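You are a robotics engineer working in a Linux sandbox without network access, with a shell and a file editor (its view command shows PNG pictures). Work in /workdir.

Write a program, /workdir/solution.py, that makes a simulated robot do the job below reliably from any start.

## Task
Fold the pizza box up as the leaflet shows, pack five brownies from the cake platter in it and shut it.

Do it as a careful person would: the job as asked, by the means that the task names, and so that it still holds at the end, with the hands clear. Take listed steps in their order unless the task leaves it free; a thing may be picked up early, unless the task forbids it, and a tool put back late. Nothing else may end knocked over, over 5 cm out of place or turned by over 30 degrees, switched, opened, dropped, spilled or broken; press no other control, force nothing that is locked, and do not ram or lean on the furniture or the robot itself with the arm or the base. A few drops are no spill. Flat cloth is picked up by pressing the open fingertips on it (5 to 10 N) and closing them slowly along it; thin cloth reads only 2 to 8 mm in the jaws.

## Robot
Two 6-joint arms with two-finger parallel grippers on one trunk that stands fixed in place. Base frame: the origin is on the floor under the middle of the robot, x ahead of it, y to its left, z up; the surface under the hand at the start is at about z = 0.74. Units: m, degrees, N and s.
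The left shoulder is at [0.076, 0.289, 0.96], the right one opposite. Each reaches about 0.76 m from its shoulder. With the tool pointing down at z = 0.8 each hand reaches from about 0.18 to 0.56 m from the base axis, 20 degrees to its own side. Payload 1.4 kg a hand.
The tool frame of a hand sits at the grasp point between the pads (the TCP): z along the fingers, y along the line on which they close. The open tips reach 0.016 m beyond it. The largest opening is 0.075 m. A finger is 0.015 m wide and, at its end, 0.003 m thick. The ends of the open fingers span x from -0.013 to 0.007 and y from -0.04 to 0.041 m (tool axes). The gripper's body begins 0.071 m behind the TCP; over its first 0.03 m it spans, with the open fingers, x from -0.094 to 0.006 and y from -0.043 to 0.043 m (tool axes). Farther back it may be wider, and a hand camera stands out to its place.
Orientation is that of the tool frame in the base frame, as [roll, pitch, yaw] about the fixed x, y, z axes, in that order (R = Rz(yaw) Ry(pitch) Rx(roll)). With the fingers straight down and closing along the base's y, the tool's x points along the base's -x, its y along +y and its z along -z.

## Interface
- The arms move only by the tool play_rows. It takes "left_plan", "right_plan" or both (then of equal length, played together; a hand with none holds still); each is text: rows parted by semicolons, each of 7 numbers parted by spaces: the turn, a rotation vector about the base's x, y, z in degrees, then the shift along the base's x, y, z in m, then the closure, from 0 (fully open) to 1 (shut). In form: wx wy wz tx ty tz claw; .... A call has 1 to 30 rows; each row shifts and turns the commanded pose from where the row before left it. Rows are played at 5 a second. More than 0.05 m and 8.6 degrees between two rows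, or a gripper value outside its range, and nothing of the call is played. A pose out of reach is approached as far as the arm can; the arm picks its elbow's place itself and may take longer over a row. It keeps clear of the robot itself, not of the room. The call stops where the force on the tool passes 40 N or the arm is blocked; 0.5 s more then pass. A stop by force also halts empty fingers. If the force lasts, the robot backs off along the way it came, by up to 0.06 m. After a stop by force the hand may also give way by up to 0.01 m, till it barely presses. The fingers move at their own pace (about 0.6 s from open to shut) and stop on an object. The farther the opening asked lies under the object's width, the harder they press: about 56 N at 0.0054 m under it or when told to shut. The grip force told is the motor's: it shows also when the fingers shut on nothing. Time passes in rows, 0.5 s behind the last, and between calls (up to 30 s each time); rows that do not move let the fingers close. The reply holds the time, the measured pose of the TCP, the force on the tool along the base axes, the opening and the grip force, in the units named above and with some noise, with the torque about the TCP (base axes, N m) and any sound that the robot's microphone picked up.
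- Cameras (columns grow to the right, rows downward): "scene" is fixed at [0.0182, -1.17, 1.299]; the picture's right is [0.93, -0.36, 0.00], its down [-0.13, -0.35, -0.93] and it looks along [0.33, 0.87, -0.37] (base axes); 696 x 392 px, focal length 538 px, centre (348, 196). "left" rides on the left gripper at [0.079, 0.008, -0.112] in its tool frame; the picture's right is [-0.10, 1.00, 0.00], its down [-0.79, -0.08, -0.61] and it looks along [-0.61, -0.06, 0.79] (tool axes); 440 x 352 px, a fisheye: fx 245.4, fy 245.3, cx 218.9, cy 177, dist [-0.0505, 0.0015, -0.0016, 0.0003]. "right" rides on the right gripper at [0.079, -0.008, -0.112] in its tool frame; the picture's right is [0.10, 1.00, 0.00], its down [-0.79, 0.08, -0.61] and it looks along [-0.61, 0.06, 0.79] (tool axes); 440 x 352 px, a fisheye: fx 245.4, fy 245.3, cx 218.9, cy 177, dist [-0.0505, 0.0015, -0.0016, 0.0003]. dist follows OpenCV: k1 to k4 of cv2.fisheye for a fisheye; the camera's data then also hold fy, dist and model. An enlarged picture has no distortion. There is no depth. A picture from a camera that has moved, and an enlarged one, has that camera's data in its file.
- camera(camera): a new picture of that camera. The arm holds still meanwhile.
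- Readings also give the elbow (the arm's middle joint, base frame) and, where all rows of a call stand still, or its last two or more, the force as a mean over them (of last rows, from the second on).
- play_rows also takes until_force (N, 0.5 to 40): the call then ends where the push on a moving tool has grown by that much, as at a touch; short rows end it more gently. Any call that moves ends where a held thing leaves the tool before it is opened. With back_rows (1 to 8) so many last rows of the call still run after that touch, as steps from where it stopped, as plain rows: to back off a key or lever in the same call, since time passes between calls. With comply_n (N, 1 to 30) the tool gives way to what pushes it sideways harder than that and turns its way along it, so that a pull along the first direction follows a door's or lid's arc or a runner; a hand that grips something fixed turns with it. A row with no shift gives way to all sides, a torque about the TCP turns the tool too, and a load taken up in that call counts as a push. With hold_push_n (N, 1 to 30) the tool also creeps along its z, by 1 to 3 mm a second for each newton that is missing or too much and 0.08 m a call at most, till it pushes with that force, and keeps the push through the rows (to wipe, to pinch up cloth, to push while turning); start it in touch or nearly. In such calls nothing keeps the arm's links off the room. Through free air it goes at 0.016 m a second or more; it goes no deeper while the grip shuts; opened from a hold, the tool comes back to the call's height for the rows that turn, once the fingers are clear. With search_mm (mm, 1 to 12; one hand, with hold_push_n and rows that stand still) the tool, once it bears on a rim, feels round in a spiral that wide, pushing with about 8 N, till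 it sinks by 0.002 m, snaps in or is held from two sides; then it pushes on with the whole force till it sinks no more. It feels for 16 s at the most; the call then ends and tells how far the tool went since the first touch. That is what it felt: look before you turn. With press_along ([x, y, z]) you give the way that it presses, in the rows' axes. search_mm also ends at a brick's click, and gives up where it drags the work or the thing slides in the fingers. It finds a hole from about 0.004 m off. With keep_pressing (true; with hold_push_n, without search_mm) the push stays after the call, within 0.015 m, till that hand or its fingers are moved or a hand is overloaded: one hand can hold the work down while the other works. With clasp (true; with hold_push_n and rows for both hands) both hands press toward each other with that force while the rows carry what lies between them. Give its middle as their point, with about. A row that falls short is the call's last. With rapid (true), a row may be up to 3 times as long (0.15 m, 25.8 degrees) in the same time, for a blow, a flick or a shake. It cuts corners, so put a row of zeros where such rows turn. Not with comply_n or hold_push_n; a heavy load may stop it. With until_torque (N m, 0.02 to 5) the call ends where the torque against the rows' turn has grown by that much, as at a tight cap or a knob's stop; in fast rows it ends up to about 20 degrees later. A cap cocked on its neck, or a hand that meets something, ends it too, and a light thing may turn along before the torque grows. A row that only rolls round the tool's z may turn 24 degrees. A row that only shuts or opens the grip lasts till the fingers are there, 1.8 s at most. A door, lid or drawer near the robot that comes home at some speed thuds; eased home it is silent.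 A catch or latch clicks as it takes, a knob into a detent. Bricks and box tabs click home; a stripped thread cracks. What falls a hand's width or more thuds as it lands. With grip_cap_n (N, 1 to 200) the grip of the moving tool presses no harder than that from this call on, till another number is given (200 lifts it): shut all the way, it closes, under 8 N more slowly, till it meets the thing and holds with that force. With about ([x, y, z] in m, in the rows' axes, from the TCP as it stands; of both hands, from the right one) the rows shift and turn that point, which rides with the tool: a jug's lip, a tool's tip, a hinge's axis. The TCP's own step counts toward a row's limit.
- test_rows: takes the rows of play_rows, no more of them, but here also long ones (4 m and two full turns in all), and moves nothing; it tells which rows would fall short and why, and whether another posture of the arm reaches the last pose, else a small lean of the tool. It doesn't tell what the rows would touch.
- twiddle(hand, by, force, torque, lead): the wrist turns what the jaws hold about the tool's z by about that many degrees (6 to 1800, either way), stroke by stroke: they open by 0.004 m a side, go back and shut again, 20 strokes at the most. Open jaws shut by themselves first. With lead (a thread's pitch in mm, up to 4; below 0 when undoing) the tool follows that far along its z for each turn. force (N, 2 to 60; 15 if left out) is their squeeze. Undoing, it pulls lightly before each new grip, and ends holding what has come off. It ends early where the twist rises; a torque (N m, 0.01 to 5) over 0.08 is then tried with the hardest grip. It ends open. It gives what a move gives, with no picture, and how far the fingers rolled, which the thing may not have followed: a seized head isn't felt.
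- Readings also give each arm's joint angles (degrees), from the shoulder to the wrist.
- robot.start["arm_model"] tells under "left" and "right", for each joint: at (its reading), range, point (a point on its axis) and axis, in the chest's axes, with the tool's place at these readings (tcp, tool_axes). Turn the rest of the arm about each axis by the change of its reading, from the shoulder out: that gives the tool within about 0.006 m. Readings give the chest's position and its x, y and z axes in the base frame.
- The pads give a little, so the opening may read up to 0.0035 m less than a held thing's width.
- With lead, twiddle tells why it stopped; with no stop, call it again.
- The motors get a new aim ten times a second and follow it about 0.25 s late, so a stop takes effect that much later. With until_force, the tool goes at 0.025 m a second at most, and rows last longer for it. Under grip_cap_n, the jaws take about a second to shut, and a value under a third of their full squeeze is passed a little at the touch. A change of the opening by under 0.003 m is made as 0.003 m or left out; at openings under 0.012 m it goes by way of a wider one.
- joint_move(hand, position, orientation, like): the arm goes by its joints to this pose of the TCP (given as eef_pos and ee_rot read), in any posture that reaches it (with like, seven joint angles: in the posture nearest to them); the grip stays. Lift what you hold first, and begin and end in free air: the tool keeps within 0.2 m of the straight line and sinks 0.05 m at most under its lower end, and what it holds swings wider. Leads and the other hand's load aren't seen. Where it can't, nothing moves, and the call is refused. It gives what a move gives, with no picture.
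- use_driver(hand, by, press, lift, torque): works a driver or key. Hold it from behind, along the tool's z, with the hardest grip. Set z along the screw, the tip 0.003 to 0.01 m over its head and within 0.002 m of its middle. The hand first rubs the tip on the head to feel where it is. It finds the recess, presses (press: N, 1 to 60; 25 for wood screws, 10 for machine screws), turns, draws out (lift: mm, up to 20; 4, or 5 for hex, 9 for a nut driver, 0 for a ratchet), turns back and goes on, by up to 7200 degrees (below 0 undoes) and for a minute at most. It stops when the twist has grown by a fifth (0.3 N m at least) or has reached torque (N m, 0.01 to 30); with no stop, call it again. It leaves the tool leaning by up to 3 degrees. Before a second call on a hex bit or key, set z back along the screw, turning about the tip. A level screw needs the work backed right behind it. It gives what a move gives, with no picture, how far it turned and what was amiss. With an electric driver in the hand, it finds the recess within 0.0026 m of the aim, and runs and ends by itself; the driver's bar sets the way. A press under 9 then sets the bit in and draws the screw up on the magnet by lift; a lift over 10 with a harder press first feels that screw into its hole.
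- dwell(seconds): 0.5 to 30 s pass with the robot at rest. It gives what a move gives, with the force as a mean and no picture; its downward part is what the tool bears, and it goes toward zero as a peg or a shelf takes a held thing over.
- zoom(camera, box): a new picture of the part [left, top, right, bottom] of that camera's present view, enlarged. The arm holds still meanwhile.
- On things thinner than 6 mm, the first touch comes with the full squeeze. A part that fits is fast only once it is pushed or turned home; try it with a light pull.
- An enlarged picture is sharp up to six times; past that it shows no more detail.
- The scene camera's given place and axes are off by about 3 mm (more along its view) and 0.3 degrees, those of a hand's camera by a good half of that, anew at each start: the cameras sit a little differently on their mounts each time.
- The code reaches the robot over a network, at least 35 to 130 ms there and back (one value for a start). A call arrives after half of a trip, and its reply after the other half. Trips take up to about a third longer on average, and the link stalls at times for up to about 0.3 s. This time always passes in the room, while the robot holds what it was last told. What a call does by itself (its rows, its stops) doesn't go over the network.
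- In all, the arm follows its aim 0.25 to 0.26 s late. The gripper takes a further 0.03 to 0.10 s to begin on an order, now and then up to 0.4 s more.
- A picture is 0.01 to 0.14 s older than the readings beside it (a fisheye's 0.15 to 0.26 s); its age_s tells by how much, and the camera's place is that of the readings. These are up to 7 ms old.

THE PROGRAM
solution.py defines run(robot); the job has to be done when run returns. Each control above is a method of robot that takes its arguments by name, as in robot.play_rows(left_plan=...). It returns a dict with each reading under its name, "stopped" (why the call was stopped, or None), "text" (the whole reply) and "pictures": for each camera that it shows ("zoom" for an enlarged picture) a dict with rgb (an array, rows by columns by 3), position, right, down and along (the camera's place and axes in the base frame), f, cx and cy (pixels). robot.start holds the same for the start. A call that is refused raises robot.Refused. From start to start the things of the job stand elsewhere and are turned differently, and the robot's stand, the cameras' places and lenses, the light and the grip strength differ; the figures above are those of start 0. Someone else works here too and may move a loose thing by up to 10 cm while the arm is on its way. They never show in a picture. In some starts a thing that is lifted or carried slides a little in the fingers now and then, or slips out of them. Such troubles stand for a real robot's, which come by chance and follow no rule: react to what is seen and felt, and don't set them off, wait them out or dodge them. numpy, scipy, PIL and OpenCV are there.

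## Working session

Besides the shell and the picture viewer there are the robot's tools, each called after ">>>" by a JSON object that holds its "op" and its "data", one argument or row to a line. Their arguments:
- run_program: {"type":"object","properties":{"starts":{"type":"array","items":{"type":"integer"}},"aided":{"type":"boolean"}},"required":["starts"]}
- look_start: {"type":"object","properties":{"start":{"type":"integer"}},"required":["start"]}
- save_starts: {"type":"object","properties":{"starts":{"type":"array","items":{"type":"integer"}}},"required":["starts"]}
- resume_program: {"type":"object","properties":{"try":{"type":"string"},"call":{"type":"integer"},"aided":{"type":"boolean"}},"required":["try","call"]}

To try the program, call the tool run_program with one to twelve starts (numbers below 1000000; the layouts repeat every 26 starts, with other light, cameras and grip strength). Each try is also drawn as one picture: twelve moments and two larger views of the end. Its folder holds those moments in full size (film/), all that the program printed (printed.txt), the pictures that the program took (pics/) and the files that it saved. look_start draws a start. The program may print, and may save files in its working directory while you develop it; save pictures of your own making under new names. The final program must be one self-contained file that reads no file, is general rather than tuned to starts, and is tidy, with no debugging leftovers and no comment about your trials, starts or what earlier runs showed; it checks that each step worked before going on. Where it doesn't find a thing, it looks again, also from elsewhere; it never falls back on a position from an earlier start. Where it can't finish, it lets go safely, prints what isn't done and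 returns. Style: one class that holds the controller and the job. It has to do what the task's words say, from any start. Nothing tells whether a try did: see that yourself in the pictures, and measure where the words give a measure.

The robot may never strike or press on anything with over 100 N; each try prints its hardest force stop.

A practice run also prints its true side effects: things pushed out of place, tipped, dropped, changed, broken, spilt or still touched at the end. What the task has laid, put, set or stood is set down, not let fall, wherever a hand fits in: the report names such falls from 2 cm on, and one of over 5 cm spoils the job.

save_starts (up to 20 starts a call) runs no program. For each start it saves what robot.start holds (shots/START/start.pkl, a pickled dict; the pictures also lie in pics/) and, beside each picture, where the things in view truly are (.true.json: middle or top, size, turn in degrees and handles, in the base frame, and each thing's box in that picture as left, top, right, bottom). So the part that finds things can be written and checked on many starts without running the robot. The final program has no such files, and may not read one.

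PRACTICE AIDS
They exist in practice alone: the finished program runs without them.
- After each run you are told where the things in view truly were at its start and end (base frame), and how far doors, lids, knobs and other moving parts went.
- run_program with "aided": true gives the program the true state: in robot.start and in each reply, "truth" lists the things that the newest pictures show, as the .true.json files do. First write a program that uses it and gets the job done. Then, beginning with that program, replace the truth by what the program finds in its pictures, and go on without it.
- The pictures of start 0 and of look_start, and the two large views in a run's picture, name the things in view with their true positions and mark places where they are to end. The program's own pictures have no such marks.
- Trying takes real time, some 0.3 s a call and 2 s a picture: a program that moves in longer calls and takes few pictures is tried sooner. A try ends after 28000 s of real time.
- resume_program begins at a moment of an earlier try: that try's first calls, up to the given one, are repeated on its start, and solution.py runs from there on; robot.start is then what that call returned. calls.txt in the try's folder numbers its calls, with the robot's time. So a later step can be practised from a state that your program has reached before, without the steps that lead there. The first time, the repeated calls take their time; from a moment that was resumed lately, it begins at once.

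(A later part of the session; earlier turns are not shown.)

```bash
cd /workdir; ls; ls src dev; wc -l src/* dev/*
```

```text
dev
pics
runs
shots
solution.py
src
start0
dev:
cal1.pkl
cal1.py
cal2.py
cal20.pkl
cal3.py
exp0.py
fake.py
flap.py
kin0.py
ko.py
leaflet.png
lib0.py
lib1.py
lib2.py
mk.sh
mont.py
pinch0.py
show.py
stitch.py
strokes.py
top.png
vis0.py
wrap.py

src:
a_head.py
b_see.py
c_move.py
d_job.py
e_two.py
    307 src/a_head.py
    222 src/b_see.py
    144 src/c_move.py
    208 src/d_job.py
    114 src/e_two.py
    214 dev/cal1.pkl
     20 dev/cal1.py
     27 dev/cal2.py
      1 dev/cal20.pkl
     14 dev/cal3.py
     25 dev/exp0.py
     34 dev/fake.py
     63 dev/flap.py
     25 dev/kin0.py
     25 dev/ko.py
   7590 dev/leaflet.png
     40 dev/lib0.py
    107 dev/lib1.py
    114 dev/lib2.py
      2 dev/mk.sh
     12 dev/mont.py
     11 dev/pinch0.py
      6 dev/show.py
     31 dev/stitch.py
     24 dev/strokes.py
   5399 dev/top.png
     54 dev/vis0.py
     83 dev/wrap.py
  14916 total
```

```bash
cd /workdir; cat src/a_head.py
```

```text
"""Fold a pizza box from its flat blank, pack five brownies in it and shut it.

Frames: "base" is the robot's frame. The "box" frame sits on the table under the middle of the box's floor,
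with X across the box (away from the robot), Y toward its front wall and Z up. Lengths are in m, forces in N,
angles in degrees except in the arm's joints and in the estimator's state, which are in radians.
"""
import re
from collections import namedtuple
from itertools import product

import cv2
import numpy as np
from scipy.ndimage import map_coordinates
from scipy.spatial.transform import Rotation

HANDS = ('left', 'right')
OTHER = {'left': 'right', 'right': 'left'}
X, Y, Z = np.eye(3)
TABLE = 0.74
CARD = 0.003
OPEN = 0.075
TIP = np.array([-0.001, 0, 0.016])      # between the fingers' ends, in the tool frame
NONE = np.zeros(3)


# ---------------------------------------------------------------- rotations

def vec(*values):
    return np.array(values, float)


def spin(rotvec):
    """Rotation matrix of a rotation vector in radians."""
    angle = np.linalg.norm(rotvec)
    if angle < 1e-12:
        return np.eye(3)
    x, y, z = np.asarray(rotvec) / angle
    cross = np.array([[0, -z, y], [z, 0, -x], [-y, x, 0]])
    return np.eye(3) + np.sin(angle) * cross + (1 - np.cos(angle)) * cross @ cross


def turn(axis, degrees):
    return spin(np.radians(degrees) * np.asarray(axis))


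def rotvec_of(matrix):
    return Rotation.from_matrix(matrix).as_rotvec()


def cos(degrees):
    return np.cos(np.radians(degrees))


def sin(degrees):
    return np.sin(np.radians(degrees))


def attitude(yaw=0, pitch=0, roll=0):
    """Tool pointing down. At yaw 0 it closes along Y, with its camera toward -X; pitch swings the tips to +X."""
    return turn(Z, yaw) @ turn(Y, -pitch) @ turn(X, roll) @ np.diag([-1.0, 1.0, -1.0])


# ---------------------------------------------------------------- the arms

UPPER_ARM, FOREARM, WRIST, ELBOW_BEND = 0.264, 0.25224, 0.074, np.radians(13.76)
WRIST_TO_TCP = vec(0.044, 0, 0.1663)
JOINT_RANGE = np.radians([[-148, 148], [-88, 118], [2, 175], [-88, 88], [-88, 88], [-118, 118]])
STIFFNESS = vec(80, 80, 80, 10, 10, 10)                    # of the motors, N m / rad
FLEX = 0.07                                                # of the links, as a share of the motors' give
FRICTION_LAG = np.radians([0.2, 0.6, 0.5, 0.3, 0.4, 0.35])
# The robot keeps the commanded hand (these points of it, in the tool frame) away from a ledge of its trunk.
HULL = np.array([[x, side * y, z] for side in (-1, 1) for x, y, z in (
    (0, 0.04, 0.01), (0.005, 0.06, -0.04), (-0.06, 0.06, -0.07), (0.005, 0.06, -0.07), (-0.094, 0.04, -0.1),
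    (0.005, 0.04, -0.11), (0.093, 0.02, -0.112), (0.093, 0.02, -0.14))])
TRUNK_FRONT, TRUNK_LOW, TRUNK_HIGH = 0.167, 0.795, 0.88
CORNERS = np.array([corner for corner in product((-1, 0, 1), repeat=3) if corner.count(0) < 2])


def bulk(width):
    """Middles and half sizes of the boxes round a hand, in its tool frame, that the other arm is kept out of."""
    spans = np.array([[-0.085, 0.012, width / 2 + 0.024, -0.09, 0.012], [-0.1, 0.01, 0.055, -0.185, -0.08],
                      [0.01, 0.115, 0.015, -0.16, -0.105]])
    low, high = np.c_[spans[:, 0], -spans[:, 2], spans[:, 3]], spans[:, [1, 2, 4]]
    return (low + high) / 2, (high - low) / 2


def outside(points, middles, halves):
    """How far each point is from the nearest of some boxes."""
    beyond = np.abs(points[:, None] - middles) - halves
    return (np.linalg.norm(np.maximum(beyond, 0), axis=2) + np.minimum(beyond.max(2), 0)).min(1)


def finger_faces(width):
    """The wedge that holds both fingers, in the tool frame: outward normals and their distances."""
    normals = np.array([[0, 0, 1], [1, 0, 0], [-1, 0, 0.6], [0, 1, 0.2], [0, -1, 0.2], [0, 0, -1]])
    lengths = np.linalg.norm(normals, axis=1)
    return normals / lengths[:, None], vec(0.016, 0.007, 0.0196, width / 2 + 0.0062, width / 2 + 0.0062, 0.071) / lengths


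def forward(root, q):
    """TCP position and orientation, Jacobian, the joints' torque from the arm's weight, and points of the forearm."""
    swing = spin(q[0] * Z)
    outward, across = swing[:, 0], swing[:, 1]
    shoulder = root + 0.02 * outward
    elbow = shoulder + UPPER_ARM * (np.sin(q[1]) * outward + np.cos(q[1]) * Z)
    slope = q[1] + q[2] - ELBOW_BEND
    wrist = elbow + FOREARM * (np.sin(slope) * outward + np.cos(slope) * Z)
    link = swing @ spin((q[1] + q[2] + q[3]) * Y)
    centre = wrist + WRIST * link[:, 2]
    tool = link @ spin(q[4] * X) @ spin(q[5] * Z)
    tcp = centre + tool @ WRIST_TO_TCP
    points = np.array([root, shoulder, elbow, wrist, centre, centre])
    axes = np.array([Z, across, across, across, link[:, 0], tool[:, 2]])
    jacobian = np.r_[np.cross(axes, tcp - points).T, axes.T]
    masses = vec(0, 1.5, 1.0, 0.45, 0.4, 0.8)
    middles = np.array([root, (shoulder + elbow) / 2, (elbow + wrist) / 2, centre, centre, (centre + tcp) / 2])
    borne = np.cumsum(masses[::-1])[::-1]
    moments = np.cumsum((masses[:, None] * middles)[::-1], 0)[::-1] - borne[:, None] * points
    return tcp, tool, jacobian, (np.cross(moments, -9.8 * Z) * axes).sum(1), np.linspace(elbow, wrist, 6)[2:]


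def inverse(root, tcp, tool):
    """Joint angles for a TCP pose, and how many m of reach are to spare."""
    centre = tcp - tool @ WRIST_TO_TCP - root
    swing = np.arctan2(centre[1], centre[0])
    local = spin(-swing * Z) @ tool
    pitch = np.arctan2(local[0, 2], local[2, 2]) % (2 * np.pi)
    out = np.hypot(centre[0], centre[1]) - 0.02 - WRIST * np.sin(pitch)
    up = centre[2] - WRIST * np.cos(pitch)
    bend = np.arccos(np.clip((out ** 2 + up ** 2 - UPPER_ARM ** 2 - FOREARM ** 2) / (2 * UPPER_ARM * FOREARM), -1, 1))
    shoulder = np.arctan2(out, up) - np.arctan2(FOREARM * np.sin(bend), UPPER_ARM + FOREARM * np.cos(bend))
    elbow = bend + ELBOW_BEND
    q = vec(swing, shoulder, elbow, pitch - shoulder - elbow,
            -np.arcsin(np.clip(local[1, 2], -1, 1)), np.arctan2(local[1, 0], local[1, 1]))
    return q, UPPER_ARM + FOREARM - np.hypot(out, up)


# ---------------------------------------------------------------- the blank

Panel = namedtuple('Panel', 'parent hinge outward outline')


def make_panels():
    """The blank's panels as it lies flat, parents before their children."""
    def both(*half):
        return list(half) + [(-x, y) for x, y in half[::-1]]

    panels = {
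        'floor': (None, (0, 0), (0, 1), both((0.0964, 0.1015), (0.0964, -0.1015))),
        'front wall': ('floor', (0, 0.1015), (0, 1), both((0.098, 0.1525), (0.098, 0.1015))),
        'wall top': ('front wall', (0, 0.1525), (0, 1), both((0.094, 0.1593), (0.094, 0.1525))),
        'inner wall': ('wall top', (0, 0.1593), (0, 1), both(
            (0.035, 0.2075), (0.037, 0.2105), (0.07, 0.2105), (0.072, 0.2075), (0.094, 0.2075), (0.094, 0.1593))),
        'back wall': ('floor', (0, -0.1015), (0, -1), both((0.097, -0.1015), (0.097, -0.1525))),
        'lid': ('back wall', (0, -0.1525), (0, -1), both((0.0935, -0.1525), (0.0935, -0.3457))),
        'flap': ('lid', (0, -0.3457), (0, -1), both((0.088, -0.3457), (0.076, -0.3887))),
    }
    for side, k in (('far', 1), ('near', -1)):
        for name, parent, hinge, outward, outline in (
                ('side', 'floor', (0.0964, 0), (1, 0),
                 [(0.0964, 0.099), (0.148, 0.099), (0.148, -0.099), (0.0964, -0.099)]),
                ('front ear', side + ' side', (0.123, 0.098), (0, 1),
                 [(0.0995, 0.098), (0.0995, 0.1597), (0.136, 0.1597), (0.146, 0.14), (0.146, 0.098)]),
                ('back ear', side + ' side', (0.123, -0.098), (0, -1),
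                 [(0.0995, -0.098), (0.0995, -0.157), (0.136, -0.157), (0.146, -0.137), (0.146, -0.098)]),
                ('wing', 'lid', (0.092, -0.265), (1, 0),
                 [(0.092, -0.159), (0.101, -0.1605), (0.109, -0.1655), (0.118, -0.1745), (0.1275, -0.1885),
                  (0.1355, -0.205), (0.1355, -0.322), (0.092, -0.34)])):
            panels[side + ' ' + name] = (parent, (k * hinge[0], hinge[1]), (k * outward[0], outward[1]),
                                         [(k * x, y) for x, y in outline])
    return {name: Panel(parent, vec(*hinge, 0), vec(*outward, 0), np.c_[outline, np.zeros(len(outline))])
            for name, (parent, hinge, outward, outline) in panels.items()}


def make_rim(spacing=0.005):
    """Points along all the panels' edges: panel number, place, direction along and out of the edge."""
    rim = []
    for number, panel in enumerate(PANELS.values()):
        corners = panel.outline
        sense = np.sign(np.cross(corners, np.roll(corners, -1, 0)).sum())
        for a, b in zip(corners, np.roll(corners, -1, 0)):
            length = np.linalg.norm(b - a)
            count, along = int(length / spacing), (b - a) / length
            rim += [(number, a + (b - a) * (i + 0.5) / count, along, sense * np.cross(along, Z)) for i in range(count)]
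    return [np.array(column) for column in zip(*rim)]


def make_stencils():
    """Each panel's shape on a grid of 1 mm, with the flat blank's origin at (400, 400)."""
    stencils = np.zeros((len(PANELS), 800, 800), np.uint8)
    for stencil, panel in zip(stencils, PANELS.values()):
        cv2.fillPoly(stencil, [np.round(panel.outline[:, :2] * 1000 + 400).astype(np.int32)], 1)
    return stencils.astype(bool)


def hangs_on(name, hinge):
    return name is not None and (name == hinge or hangs_on(PANELS[name].parent, hinge))


PANELS = make_panels()
NAMES = list(PANELS)
HINGES = NAMES[1:]
MOVED_BY = np.array([[hangs_on(name, hinge) for hinge in HINGES] for name in NAMES])
RIM_PANEL, RIM_POINT, RIM_ALONG, RIM_OUT = make_rim()
STENCILS = make_stencils()


def fold_blank(angles):
    """Rotation and shift that take each panel from the flat blank into the box frame, for hinge angles in rad."""
    turns, shifts = [np.eye(3)], [CARD / 2 * Z]
    for name, angle in zip(HINGES, angles):
        panel = PANELS[name]
        parent = NAMES.index(panel.parent)
        local = spin(angle * np.cross(panel.outward, Z))
        turns.append(turns[parent] @ local)
        shifts.append(shifts[parent] + turns[parent] @ (panel.hinge - local @ panel.hinge))
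    return np.array(turns), np.array(shifts)


def cast(shape, origin, rays):
    """How far along each ray the first panel is met, in units of the ray's length; inf where there is none."""
    nearest = np.full(len(rays), np.inf)
    for stencil, rotation, shift in zip(STENCILS, *shape):
        start, way = (origin - shift) @ rotation, rays @ rotation
        reach = -start[2] / np.where(np.abs(way[:, 2]) < 1e-9, 1e-9, way[:, 2])
        cell = np.clip((start[:2] + reach[:, None] * way[:, :2]) * 1000 + 400.5, 0, 799).astype(int)
        nearest = np.where(stencil[cell[:, 1], cell[:, 0]] & (reach > 0), np.minimum(nearest, reach), nearest)
    return nearest


def outline_from(shape, eye):
    """The edge points that are seen from eye: panel number, place, direction along the edge, and whether the
    surroundings rather than more card lie behind them."""
    turns, shifts = shape[0][RIM_PANEL], shape[1][RIM_PANEL]
    point, along, out = (np.einsum('nij,nj->ni', turns, v) for v in (RIM_POINT, RIM_ALONG, RIM_OUT))
    point, normal = point + shifts, turns[:, :, 2]
    aside = np.cross(along, point - eye)
    aside *= (np.where((aside * out).sum(1) < 0, -1, 1) / np.linalg.norm(aside, axis=1))[:, None]
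    distance = np.linalg.norm(point - eye, axis=1)
    margin = (0.001 + distance * 0.012)[:, None] * aside
    outside, inside = (cast(shape, eye, point + k * margin - eye) for k in (1, -1))
    gap = 0.012 / distance
    seen = (outside > 1 + gap) & (inside > 1 - gap) & np.isfinite(inside)
    point = point + CARD / 2 * np.sign((aside * normal).sum(1))[:, None] * normal
    return RIM_PANEL[seen], point[seen], aside[seen], along[seen], np.isinf(outside[seen])


# ---------------------------------------------------------------- pictures

def project(picture, points):
    """Pixels of points that are given in the axes of a fisheye camera."""
    radius = np.hypot(points[..., 0], points[..., 1]) + 1e-12
    angle = np.arctan2(radius, points[..., 2])
    scale = angle * np.polyval([*picture['dist'][::-1], 1], angle ** 2) / radius
    return np.stack([picture['f'] * points[..., 0] * scale + picture['cx'],
                     picture['fy'] * points[..., 1] * scale + picture['cy']], -1)


def sample(image, pixels):
    return map_coordinates(image, [pixels[..., 1], pixels[..., 0]], order=1, cval=0)


def colour_planes(rgb):
    """Red minus blue, the same as a share of both, and brightness."""
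    smooth = cv2.GaussianBlur(rgb.astype(np.float32), (0, 0), 0.7)
    red, blue = smooth[..., 0], smooth[..., 2]
    return red - blue, (red - blue) / (red + blue + 8), smooth.max(2)


def find_edges(planes, pixels, normals, reach):
    """Look along each normal for the step from card to its surroundings: offset, found, and open to view."""
    steps = np.arange(-reach - 3, reach + 3.01, 0.5)
    lines = pixels[:, None] + steps[:, None] * normals[:, None]
    tint, warmth, light = (sample(plane, lines) for plane in planes)
    drop = tint[:, 4:-8] - tint[:, 8:-4]
    valid = (warmth[:, :-12] > 0.14) & (warmth[:, 12:] < 0.12) & (light[:, 12:] > DARK)
    best = (drop * valid * (1 - 0.3 * np.abs(steps[6:-6]) / reach)).argmax(1)
    rows, inner = np.arange(len(best)), np.clip(best, 1, drop.shape[1] - 2)
    before, peak, after = (drop[rows, inner + k] for k in (-1, 0, 1))
    offset = steps[inner + 6] + 0.5 * np.clip(0.5 * (before - after) / np.minimum(before - 2 * peak + after, -1e-3), -1, 1)
    middle = len(steps) // 2
    clear = (light[:, middle + 6] > DARK) & ((light[:, middle - 6] > DARK) | (warmth[:, middle - 6] > 0.14))
    return offset, valid[rows, inner] & (peak > 10) & (best == inner), clear


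def find_fingertip(planes, pixel):
    """Apex of the dark finger that ends near pixel, or None unless it stands out against card all round."""
    left, top = np.round(pixel).astype(int) - 14
    _, warmth, light = (cv2.resize(plane[top:top + 28, left:left + 28], None, fx=4, fy=4) for plane in planes)
    ground, finger = np.median(light[:16]), np.percentile(light[-16:], 10)
    dark = light < (ground + finger) / 2
    if ground < finger + 60 or dark[:16].any() or np.mean(warmth[~dark] > 0.14) < 0.93:
        return None
    labels = cv2.connectedComponents(dark.astype(np.uint8))[1]
    rows, columns = np.nonzero(labels == np.bincount(labels[dark]).argmax())
    return vec(left + (columns[rows < rows.min() + 4].mean() + 0.5) / 4 - 0.5, top + rows.min() / 4 - 0.5)


DARK = 75

# The estimator's state. Per arm: joint offsets, sag per N m, shift of its root, shift and turn of its camera.
ARM = {'left': slice(0, 21), 'right': slice(21, 42)}
ARM_SPREAD = np.r_[np.radians([2, 2, 2, 4, 3, 3]), 0, 0.002, 0.002, 0.008, 0.008, 0.004, [0.006] * 3, [0.002] * 3, [0.004] * 3]
BOX = slice(42, 45)                 # x, y and yaw of the box frame
FOLDS = slice(45, 59)               # the hinges' angles
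WOBBLE = slice(59, 65)              # what the arm's model misses in a single picture
WOBBLE_SPREAD = np.r_[[0.001] * 3, [0.004] * 3]
```

```bash
cd /workdir; cat src/b_see.py src/c_move.py
```

```text
class GiveUp(Exception):
    """The job cannot be carried on."""


Way = namedtuple('Way', 'tcp tool width wrench')                # a waypoint: true pose, opening, push on the world
Hold = namedtuple('Hold', 'hand hinge origin outward radius tool inner heel')    # how a hand straddles a crease


class PizzaBoxJob:
    """Estimates where the box and the hands truly are, moves the soft arms, and does the job."""

    def __init__(self, robot):
        self.robot, self.reading = robot, robot.start
        self.root = {hand: vec(0.06, y, 0) + robot.start['chest position'] for hand, y in zip(HANDS, (0.3, -0.3))}
        self.state = np.zeros(WOBBLE.stop)
        self.state[BOX] = 0.4, 0, 0
        self.spread = np.diag(np.r_[ARM_SPREAD, ARM_SPREAD, 0.2, 0.2, 0.5, [0.003] * len(HINGES), WOBBLE_SPREAD] ** 2)
        self.sighted = set()
        self.lag = {hand: np.zeros(6) for hand in HANDS}
        self.aim, self.command, self.joints = {}, {}, {}
        for hand in HANDS:
            self.rebase(hand, self.width(hand))

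    # ------------------------------------------------------------ where things are

    def width(self, hand):
        return self.reading[hand + '_grip_width']

    def read_pose(self, hand):
        return (np.array(self.reading[hand + '_eef_pos']),
                Rotation.from_euler('xyz', self.reading[hand + '_ee_rot'], degrees=True).as_matrix())

    def true_pose(self, hand, state=None, loaded=False):
        """The TCP's pose in the base frame, with the arm's errors taken out of the reading."""
        errors = (self.state if state is None else state)[ARM[hand]]
        q = inverse(self.root[hand], *self.read_pose(hand))[0]
        jacobian, weight = forward(self.root[hand], q)[2:4]
        q = q + errors[:6] + errors[6:12] * weight
        if loaded:
            q = q + FLEX * jacobian.T @ np.r_[self.reading[hand + '_contact_force'], self.reading[hand + '_ft_torque']] / STIFFNESS
        return forward(self.root[hand] + errors[12:15], q)[:2]

    def box_frame(self, state=None):
        x, y, yaw = (self.state if state is None else state)[BOX]
        return vec(x, y, TABLE), spin(yaw * Z)

    def in_box(self, hand, tip):
        """Where a point of the tool is in the box frame, and the tool's orientation there."""
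        tcp, tool = self.true_pose(hand, loaded=True)
        origin, axes = self.box_frame()
        return (tcp + tool @ tip - origin) @ axes, axes.T @ tool

    def angle(self, hinge):
        return np.degrees(self.state[FOLDS][HINGES.index(hinge)])

    def doubt(self, hinge):
        index = FOLDS.start + HINGES.index(hinge)
        return np.degrees(np.sqrt(self.spread[index, index]))

    def reset(self, index, value, spread):
        """Put a fresh guess in the place of a part of the state."""
        index = np.atleast_1d(np.arange(len(self.state))[index])
        self.state[index] = value
        self.spread[index, :] = self.spread[:, index] = 0
        self.spread[index, index] = np.square(spread)

    def expect(self, hinge, degrees, spread):
        self.reset(FOLDS.start + HINGES.index(hinge), np.radians(degrees), np.radians(spread))

    def disturb(self, shift=0.006, degrees=2):
        """The box has been touched and may have slid by about so much."""
        self.spread[BOX, BOX] += np.diag(vec(shift, shift, np.radians(degrees)) ** 2)

    def mount(self, hand, picture, state):
        """The camera's place and axes in the tool frame."""
        tcp, tool = self.read_pose(hand)
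        errors = state[ARM[hand]]
        axes = tool.T @ np.stack([picture['right'], picture['down'], picture['along']], 1)
        return (picture['position'] - tcp) @ tool + errors[15:18], spin(errors[18:21]) @ axes

    def eye(self, hand, picture, state):
        """The camera's place and axes in the base frame."""
        tcp, tool = self.true_pose(hand, state, loaded=np.any(self.aim[hand].wrench))
        place, axes = self.mount(hand, picture, state)
        return tcp + tool @ place + state[WOBBLE][:3], spin(state[WOBBLE][3:]) @ tool @ axes

    def eye_in_box(self, hand, picture, state):
        place, axes = self.eye(hand, picture, state)
        origin, box = self.box_frame(state)
        return (place - origin) @ box, box.T @ axes

    def slopes(self, function, state, hand):
        """Derivatives of a function of the state, by the entries that bear on this hand's camera."""
        value = function(state)
        result = np.zeros((len(value), len(state)))
        for index in np.r_[ARM[hand], BOX, WOBBLE]:
            nudged = state.copy()
            nudged[index] += 1e-5
            result[:, index] = (function(nudged) - value) / 1e-5
        return result

    def solve(self, state, slopes, misses, weights):
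        """One step of the iterated Kalman filter: the state and spread that explain the misses at state."""
        information = slopes.T @ (slopes * weights[:, None])
        spread = np.linalg.solve(np.eye(len(state)) + self.spread @ information, self.spread)
        step = spread @ (slopes.T @ (weights * (misses + slopes @ (state - self.state))))
        return self.state + step, (spread + spread.T) / 2

    def learn_fingertips(self, hand, picture):
        """Calibrate the camera's mount on the two fingertips, if both are seen against the card."""
        tips = np.array([[0.0058, side * (self.width(hand) / 2 + 0.002), 0.0148] for side in (-1, 1)])

        def pixels(state):
            place, axes = self.mount(hand, picture, state)
            return project(picture, (tips - place) @ axes).ravel()

        planes = colour_planes(picture['rgb'])
        found = [find_fingertip(planes, pixel) for pixel in pixels(self.state).reshape(2, 2)]
        if all(pixel is not None for pixel in found):
            misses = np.ravel(found) - pixels(self.state)
            if np.abs(misses).max() < 11:
                self.state, self.spread = self.solve(self.state, self.slopes(pixels, self.state, hand), misses,
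                                                     1 / vec(2, 1, 2, 1) ** 2)

    def fit(self, hand, picture, state, reaches):
        """Fit the box's outline to a picture, from a first guess: state, spread, share and count of matches."""
        planes = colour_planes(picture['rgb'])
        spread = self.spread
        for reach in reaches:
            place, axes = self.eye_in_box(hand, picture, state)
            shape = fold_blank(state[FOLDS])
            panel, point, aside, along, bare = outline_from(shape, place)
            panel, point, aside, along = panel[bare], point[bare], aside[bare], along[bare]
            pixel = project(picture, (point - place) @ axes)
            gradient = np.stack([project(picture, (point + 1e-5 * e - place) @ axes) - pixel for e in np.eye(3)], -1) / 1e-5
            normal = np.einsum('nij,nj->ni', gradient, along)[:, ::-1] * [-1, 1]
            normal *= (np.sign(np.einsum('ni,nij,nj->n', normal, gradient, aside)) / np.linalg.norm(normal, axis=1))[:, None]
            offset, found, clear = find_edges(planes, pixel, normal, reach)
            if found.sum() < 12:
                return state, spread, 0, 0
            pull = np.einsum('ni,nij->nj', normal, gradient)[found]
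            panel, point, offset = panel[found], point[found], offset[found]

            def pose(trial):
                moved, turned = self.eye_in_box(hand, picture, trial)
                return np.r_[moved, rotvec_of(turned @ axes.T)]

            slopes = -np.c_[pull, np.cross(point - place, pull)] @ self.slopes(pose, state, hand)
            for number, hinge in enumerate(HINGES):
                rotation, shift = shape[0][number + 1], shape[1][number + 1]
                swing = np.cross(rotation @ np.cross(PANELS[hinge].outward, Z), point - rotation @ PANELS[hinge].hinge - shift)
                slopes[:, FOLDS.start + number] = (pull * swing).sum(1) * MOVED_BY[panel, number]
            better = state
            for _ in range(3):
                left = offset - slopes @ (better - state)
                weights = 1 / (1 + (left / (reach / 4)) ** 2) / max(1.2, reach / 2) ** 2
                better, spread = self.solve(state, slopes, offset, weights)
            state = better
        matches = np.sum(np.abs(left) < 1.5)
        return state, spread, matches / max(np.sum(clear | found), 1), matches

    def from_above(self, hand, picture, height, corner, size, pitch):
        """The picture as laid on a level plane: rows run along the base's x and columns along its y."""
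        place, axes = self.eye(hand, picture, self.state)
        rows, columns = np.indices(size)
        points = np.stack([corner[0] + rows * pitch, corner[1] + columns * pitch, np.full(size, TABLE + height)], -1)
        pixels = project(picture, (points - place) @ axes).astype(np.float32)
        return cv2.remap(picture['rgb'], pixels[..., 0], pixels[..., 1], cv2.INTER_LINEAR)

    def search(self, hand, picture):
        """Guesses of the state, with the box wherever on the table its shape matches the picture best."""
        pitch, corner, half = 0.005, vec(-0.3, -0.85), 90
        _, warmth, light = colour_planes(self.from_above(hand, picture, CARD, corner, (280, 340), pitch))
        evidence = np.where(warmth > 0.13, 1, np.where(light > DARK, -1, 0)).astype(np.float32)
        eye = self.eye_in_box(hand, picture, self.state)[0]
        grid = np.stack([*(np.indices((2 * half + 1,) * 2) - half) * pitch, np.zeros((2 * half + 1,) * 2)], -1)
        shadow = np.isfinite(cast(fold_blank(self.state[FOLDS]), eye, grid.reshape(-1, 3) - eye))
        shadow = shadow.reshape(grid.shape[:2]).astype(np.float32)
        template = 2 * shadow - cv2.dilate(shadow, np.ones((9, 9)))
        guesses = []
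        for yaw in range(-60, 61, 4):
            turned = cv2.warpAffine(template, cv2.getRotationMatrix2D((half, half), yaw, 1), template.shape)
            _, score, _, (column, row) = cv2.minMaxLoc(cv2.matchTemplate(evidence, turned, cv2.TM_CCORR))
            guesses.append((score, *(corner + (vec(row, column) + half) * pitch), np.radians(yaw)))
        return max(guesses)[1:]

    def scan(self, hand, picture, state, hinge):
        """The state with this hinge at the angle whose silhouette agrees best with the picture."""
        _, warmth, light = colour_planes(picture['rgb'])
        place, axes = self.eye_in_box(hand, picture, state)
        index, moved = FOLDS.start + HINGES.index(hinge), MOVED_BY[RIM_PANEL, HINGES.index(hinge)]
        trials = np.repeat(state[None], 41, 0)
        trials[:, index] = np.maximum(self.state[index] + np.radians(self.doubt(hinge)) * np.linspace(-3, 3, 41), 0)
        shapes = [fold_blank(trial[FOLDS]) for trial in trials]
        owner, inset = RIM_PANEL[moved][::2], (RIM_POINT - 0.002 * RIM_OUT)[moved][::2]
        rays = np.concatenate([np.einsum('nij,nj->ni', turns[owner], inset) + shifts[owner] for turns, shifts in shapes]) - place
        pixels = project(picture, rays @ axes)
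        evidence = np.where(sample(warmth, pixels) > 0.13, 1, np.where(sample(light, pixels) > DARK, -1, 0))
        scores = vec(*(evidence @ np.isfinite(cast(shape, place, rays)) for shape in shapes))
        return trials[np.argmax(scores - np.linspace(-3, 3, 41) ** 2)]

    def observe(self, hand, picture):
        """Update the estimate from a picture. Tells whether the box was found in it."""
        self.reset(WOBBLE, 0, WOBBLE_SPREAD)
        kept = self.state.copy(), self.spread.copy()
        for anew in (True,) if hand not in self.sighted else (False, True):
            if anew:
                self.reset(BOX, self.search(hand, picture), vec(0.03, 0.03, 0.1))
            state = self.fit(hand, picture, self.state.copy(), (28, 20, 12, 7) if anew else (14, 8, 5))[0]
            for hinge in HINGES:
                if self.doubt(hinge) > 5:
                    state = self.scan(hand, picture, state, hinge)
            state, spread, share, matches = self.fit(hand, picture, state, (7, 4, 3, 3))
            self.match = share, matches, anew
            if share > 0.6 and matches > 40:
                self.state, self.spread = state, spread
                self.sighted.add(hand)
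                return True
        self.state, self.spread = kept
        return False

    def snap(self, hand):
        return self.robot.camera(camera=hand)['pictures'][hand]

    def look(self, hand):
        """Find the box from where the hand is, or else from farther off."""
        side = 1 if hand == 'left' else -1
        for view in (None, (0.3, 0.1 * side, 0), (0.3, 0.25 * side, -40 * side), (0.3, -0.05 * side, -20 * side)):
            if view:
                self.glide(hand, Way(vec(*view[:2], TABLE + 0.26), attitude(view[2], -15), self.aim[hand].width, np.zeros(6)))
            picture = self.snap(hand)
            if self.observe(hand, picture):
                return picture
        raise GiveUp('the box is not to be seen')

    # ------------------------------------------------------------ moving the arms

    def way(self, point, tool, width, tip=TIP, force=NONE, at=None):
        """A waypoint, given in the box frame: the tool's point tip is there, and pushes with force (or at does)."""
        origin, axes = self.box_frame()
        tool, force = axes @ tool, axes @ force
        return Way(origin + axes @ point - tool @ tip, tool, width,
                   np.r_[force, np.cross(tool @ (tip if at is None else at), force)])

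    def motor_angles(self, hand, way):
        """The joints' readings at a waypoint, how far the command must lie beyond them, and the reach to spare."""
        errors = self.state[ARM[hand]]
        q, spare = inverse(self.root[hand] + errors[12:15], way.tcp, way.tool)
        jacobian, weight = forward(self.root[hand], q)[2:4]
        give = jacobian.T @ way.wrench / STIFFNESS
        return q - errors[:6] - errors[6:12] * weight + FLEX * give, give, spare

    def margin(self, hand, ways):
        """How far these waypoints stay within the arm's limits, in degrees of its joints or mm of its reach."""
        margins = []
        for way in ways:
            q, give, spare = self.motor_angles(hand, way)
            tcp, tool = forward(self.root[hand], q + give)[:2]
            hull = tcp + HULL @ tool.T
            trunk = np.maximum(hull[:, 0] - TRUNK_FRONT, np.maximum(TRUNK_LOW - hull[:, 2], hull[:, 2] - TRUNK_HIGH))
            margins += [spare * 1000 - 4, np.degrees(min(q[2], q[2] + give[2]) - ELBOW_BEND) - 8, trunk.min() * 1000]
            margins += [np.degrees(min((a - JOINT_RANGE[:, 0]).min(), (JOINT_RANGE[:, 1] - a).min())) for a in (q, q + give)]
            if min(margins) < -10:
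                break
        return min(margins)

    def occupied(self, hand, way, commanded=False):
        """The room that an arm takes up at a waypoint, as the robot reckons it."""
        q, give, _ = self.motor_angles(hand, way)
        tcp, tool, *_, forearm = forward(self.root[hand], q + give * commanded)
        middles, halves = bulk(way.width)
        return tcp, tool, (middles, halves), tcp + (middles[:, None] + halves[:, None] * CORNERS).reshape(-1, 3) @ tool.T, forearm

    @staticmethod
    def between(one, other):
        """The gap in mm between two arms, each as occupied gives it."""
        gaps = [np.linalg.norm(one[4][:, None] - other[4], axis=2).min() - 0.09]
        for (tcp, tool, boxes, _, _), (*_, corners, forearm) in ((one, other), (other, one)):
            gaps += [outside((corners - tcp) @ tool, *boxes).min(), outside((forearm - tcp) @ tool, *boxes).min() - 0.04]
        return 1000 * min(gaps)

    def rebase(self, hand, width, stopped=False):
        """Take the arm's present pose as the start of its next move."""
        q = inverse(self.root[hand], *self.read_pose(hand))[0]
        beyond = self.lag[hand]
        if stopped:
            felt = np.r_[self.reading[hand + '_contact_force'], self.reading[hand + '_ft_torque']]
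            beyond = -forward(self.root[hand], q)[2].T @ felt / STIFFNESS
        self.joints[hand], self.command[hand] = q, forward(self.root[hand], q + beyond)[:2]
        self.aim[hand] = Way(*self.true_pose(hand), width, np.zeros(6))

    def rows(self, hand, ways, step, by_joints, quick):
        """Rows through the waypoints, which allow for the give and the friction of the joints."""
        rows, root = [], self.root[hand]
        for way in ways:
            start = self.aim[hand]
            first, last = (sum(self.motor_angles(hand, end)[:2]) for end in (start, way))
            (from_tcp, from_tool), (to_tcp, to_tool) = forward(root, first)[:2], forward(root, last)[:2]
            swing = np.abs(last - first).max() if by_joints else np.linalg.norm(rotvec_of(to_tool @ from_tool.T))
            count = int(max(np.linalg.norm(to_tcp - from_tcp) / step, swing / (0.23 if by_joints else 0.115))) + 1
            count = 1 if quick else count
            for share in np.arange(1, count + 1) / count:
                tcp, width, wrench = (start[k] + share * (way[k] - start[k]) for k in (0, 2, 3))
                if by_joints:
                    q, give = first + (last - first) * (1 - np.cos(np.pi * share) + 2 * share) / 4, 0
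                else:
                    tool = spin(share * rotvec_of(way.tool @ start.tool.T)) @ start.tool
                    q, give, _ = self.motor_angles(hand, Way(tcp, tool, width, wrench))
                self.lag[hand] = np.clip(self.lag[hand] + 3 * (q - self.joints[hand]), -FRICTION_LAG, FRICTION_LAG)
                tcp, tool = forward(root, q + give + self.lag[hand])[:2]
                shift, rotation = tcp - self.command[hand][0], np.degrees(rotvec_of(tool @ self.command[hand][1].T))
                parts = int(max(np.linalg.norm(shift) / 0.049, np.linalg.norm(rotation) / 8.5) / (3 if by_joints or quick else 1)) + 1
                rows += [np.r_[rotation / parts, shift / parts, np.clip(1 - width / OPEN, 0, 1)]] * parts
                self.joints[hand], self.command[hand] = q, (tcp, tool)
            self.aim[hand] = way
        return rows

    def move(self, plans, step=0.035, still=0, by_joints=False, quick=False, **options):
        """Play each hand's waypoints. Tells whether they were played to their end."""
        rows = {hand: self.rows(hand, ways, step, by_joints, quick) for hand, ways in plans.items()}
        count = max(map(len, rows.values())) + still
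        for plan in rows.values():
            plan += [np.r_[np.zeros(6), plan[-1][6]]] * (count - len(plan))
        if by_joints or quick:
            options['rapid'] = True
        for first in range(0, count, 30):
            texts = {hand + '_plan': ';'.join(' '.join('%.5f' % value for value in row) for row in plan[first:first + 30])
                     for hand, plan in rows.items()}
            self.reading = self.robot.play_rows(**texts, **options)
            if self.reading['stopped'] or 'out of reach' in self.reading['text']:
                for hand in plans:
                    self.rebase(hand, self.aim[hand].width, stopped=True)
                return False
        return True

    def settle(self, plans, tolerance=0.002, weights=1, **options):
        """Move through free air, and correct the last pose till it is met. Tells whether it nearly is."""
        self.move(plans, still=1, **options)
        for attempt in range(3):
            for hand, ways in plans.items():
                self.rebase(hand, ways[-1].width)
            miss = max(np.linalg.norm((self.aim[hand].tcp - ways[-1].tcp) * weights) for hand, ways in plans.items())
            if miss < tolerance or attempt == 2:
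                return miss < max(tolerance, 0.005)
            self.move({hand: ways[-1:] for hand, ways in plans.items()}, still=1)

    def ceiling(self):
        """The height above which a fingertip passes over the box."""
        return TABLE + 0.045 + self.rim()[:, 2].max()

    def glide(self, hand, way, tolerance=0.02, **others):
        """Travel to a waypoint in free air, over the top of the box; other hands may travel along."""
        plans = {}
        for name, end in {hand: way, **others}.items():
            height = max(self.ceiling(), TABLE + 0.075)
            over = [each._replace(tcp=vec(*each.tcp[:2], height), wrench=np.zeros(6))
                    for each in (self.aim[name], end) if each.tcp[2] < height - 0.01]
            plans[name] = over + [end]
        return self.settle(plans, tolerance, step=0.06, by_joints=True)

    def park(self, hand):
        spot = Way(vec(0.3, 0.45 if hand == 'left' else -0.45, TABLE + 0.24), attitude(), OPEN, np.zeros(6))
        if np.linalg.norm(self.aim[hand].tcp - spot.tcp) > 0.03:
            self.glide(hand, spot)
```

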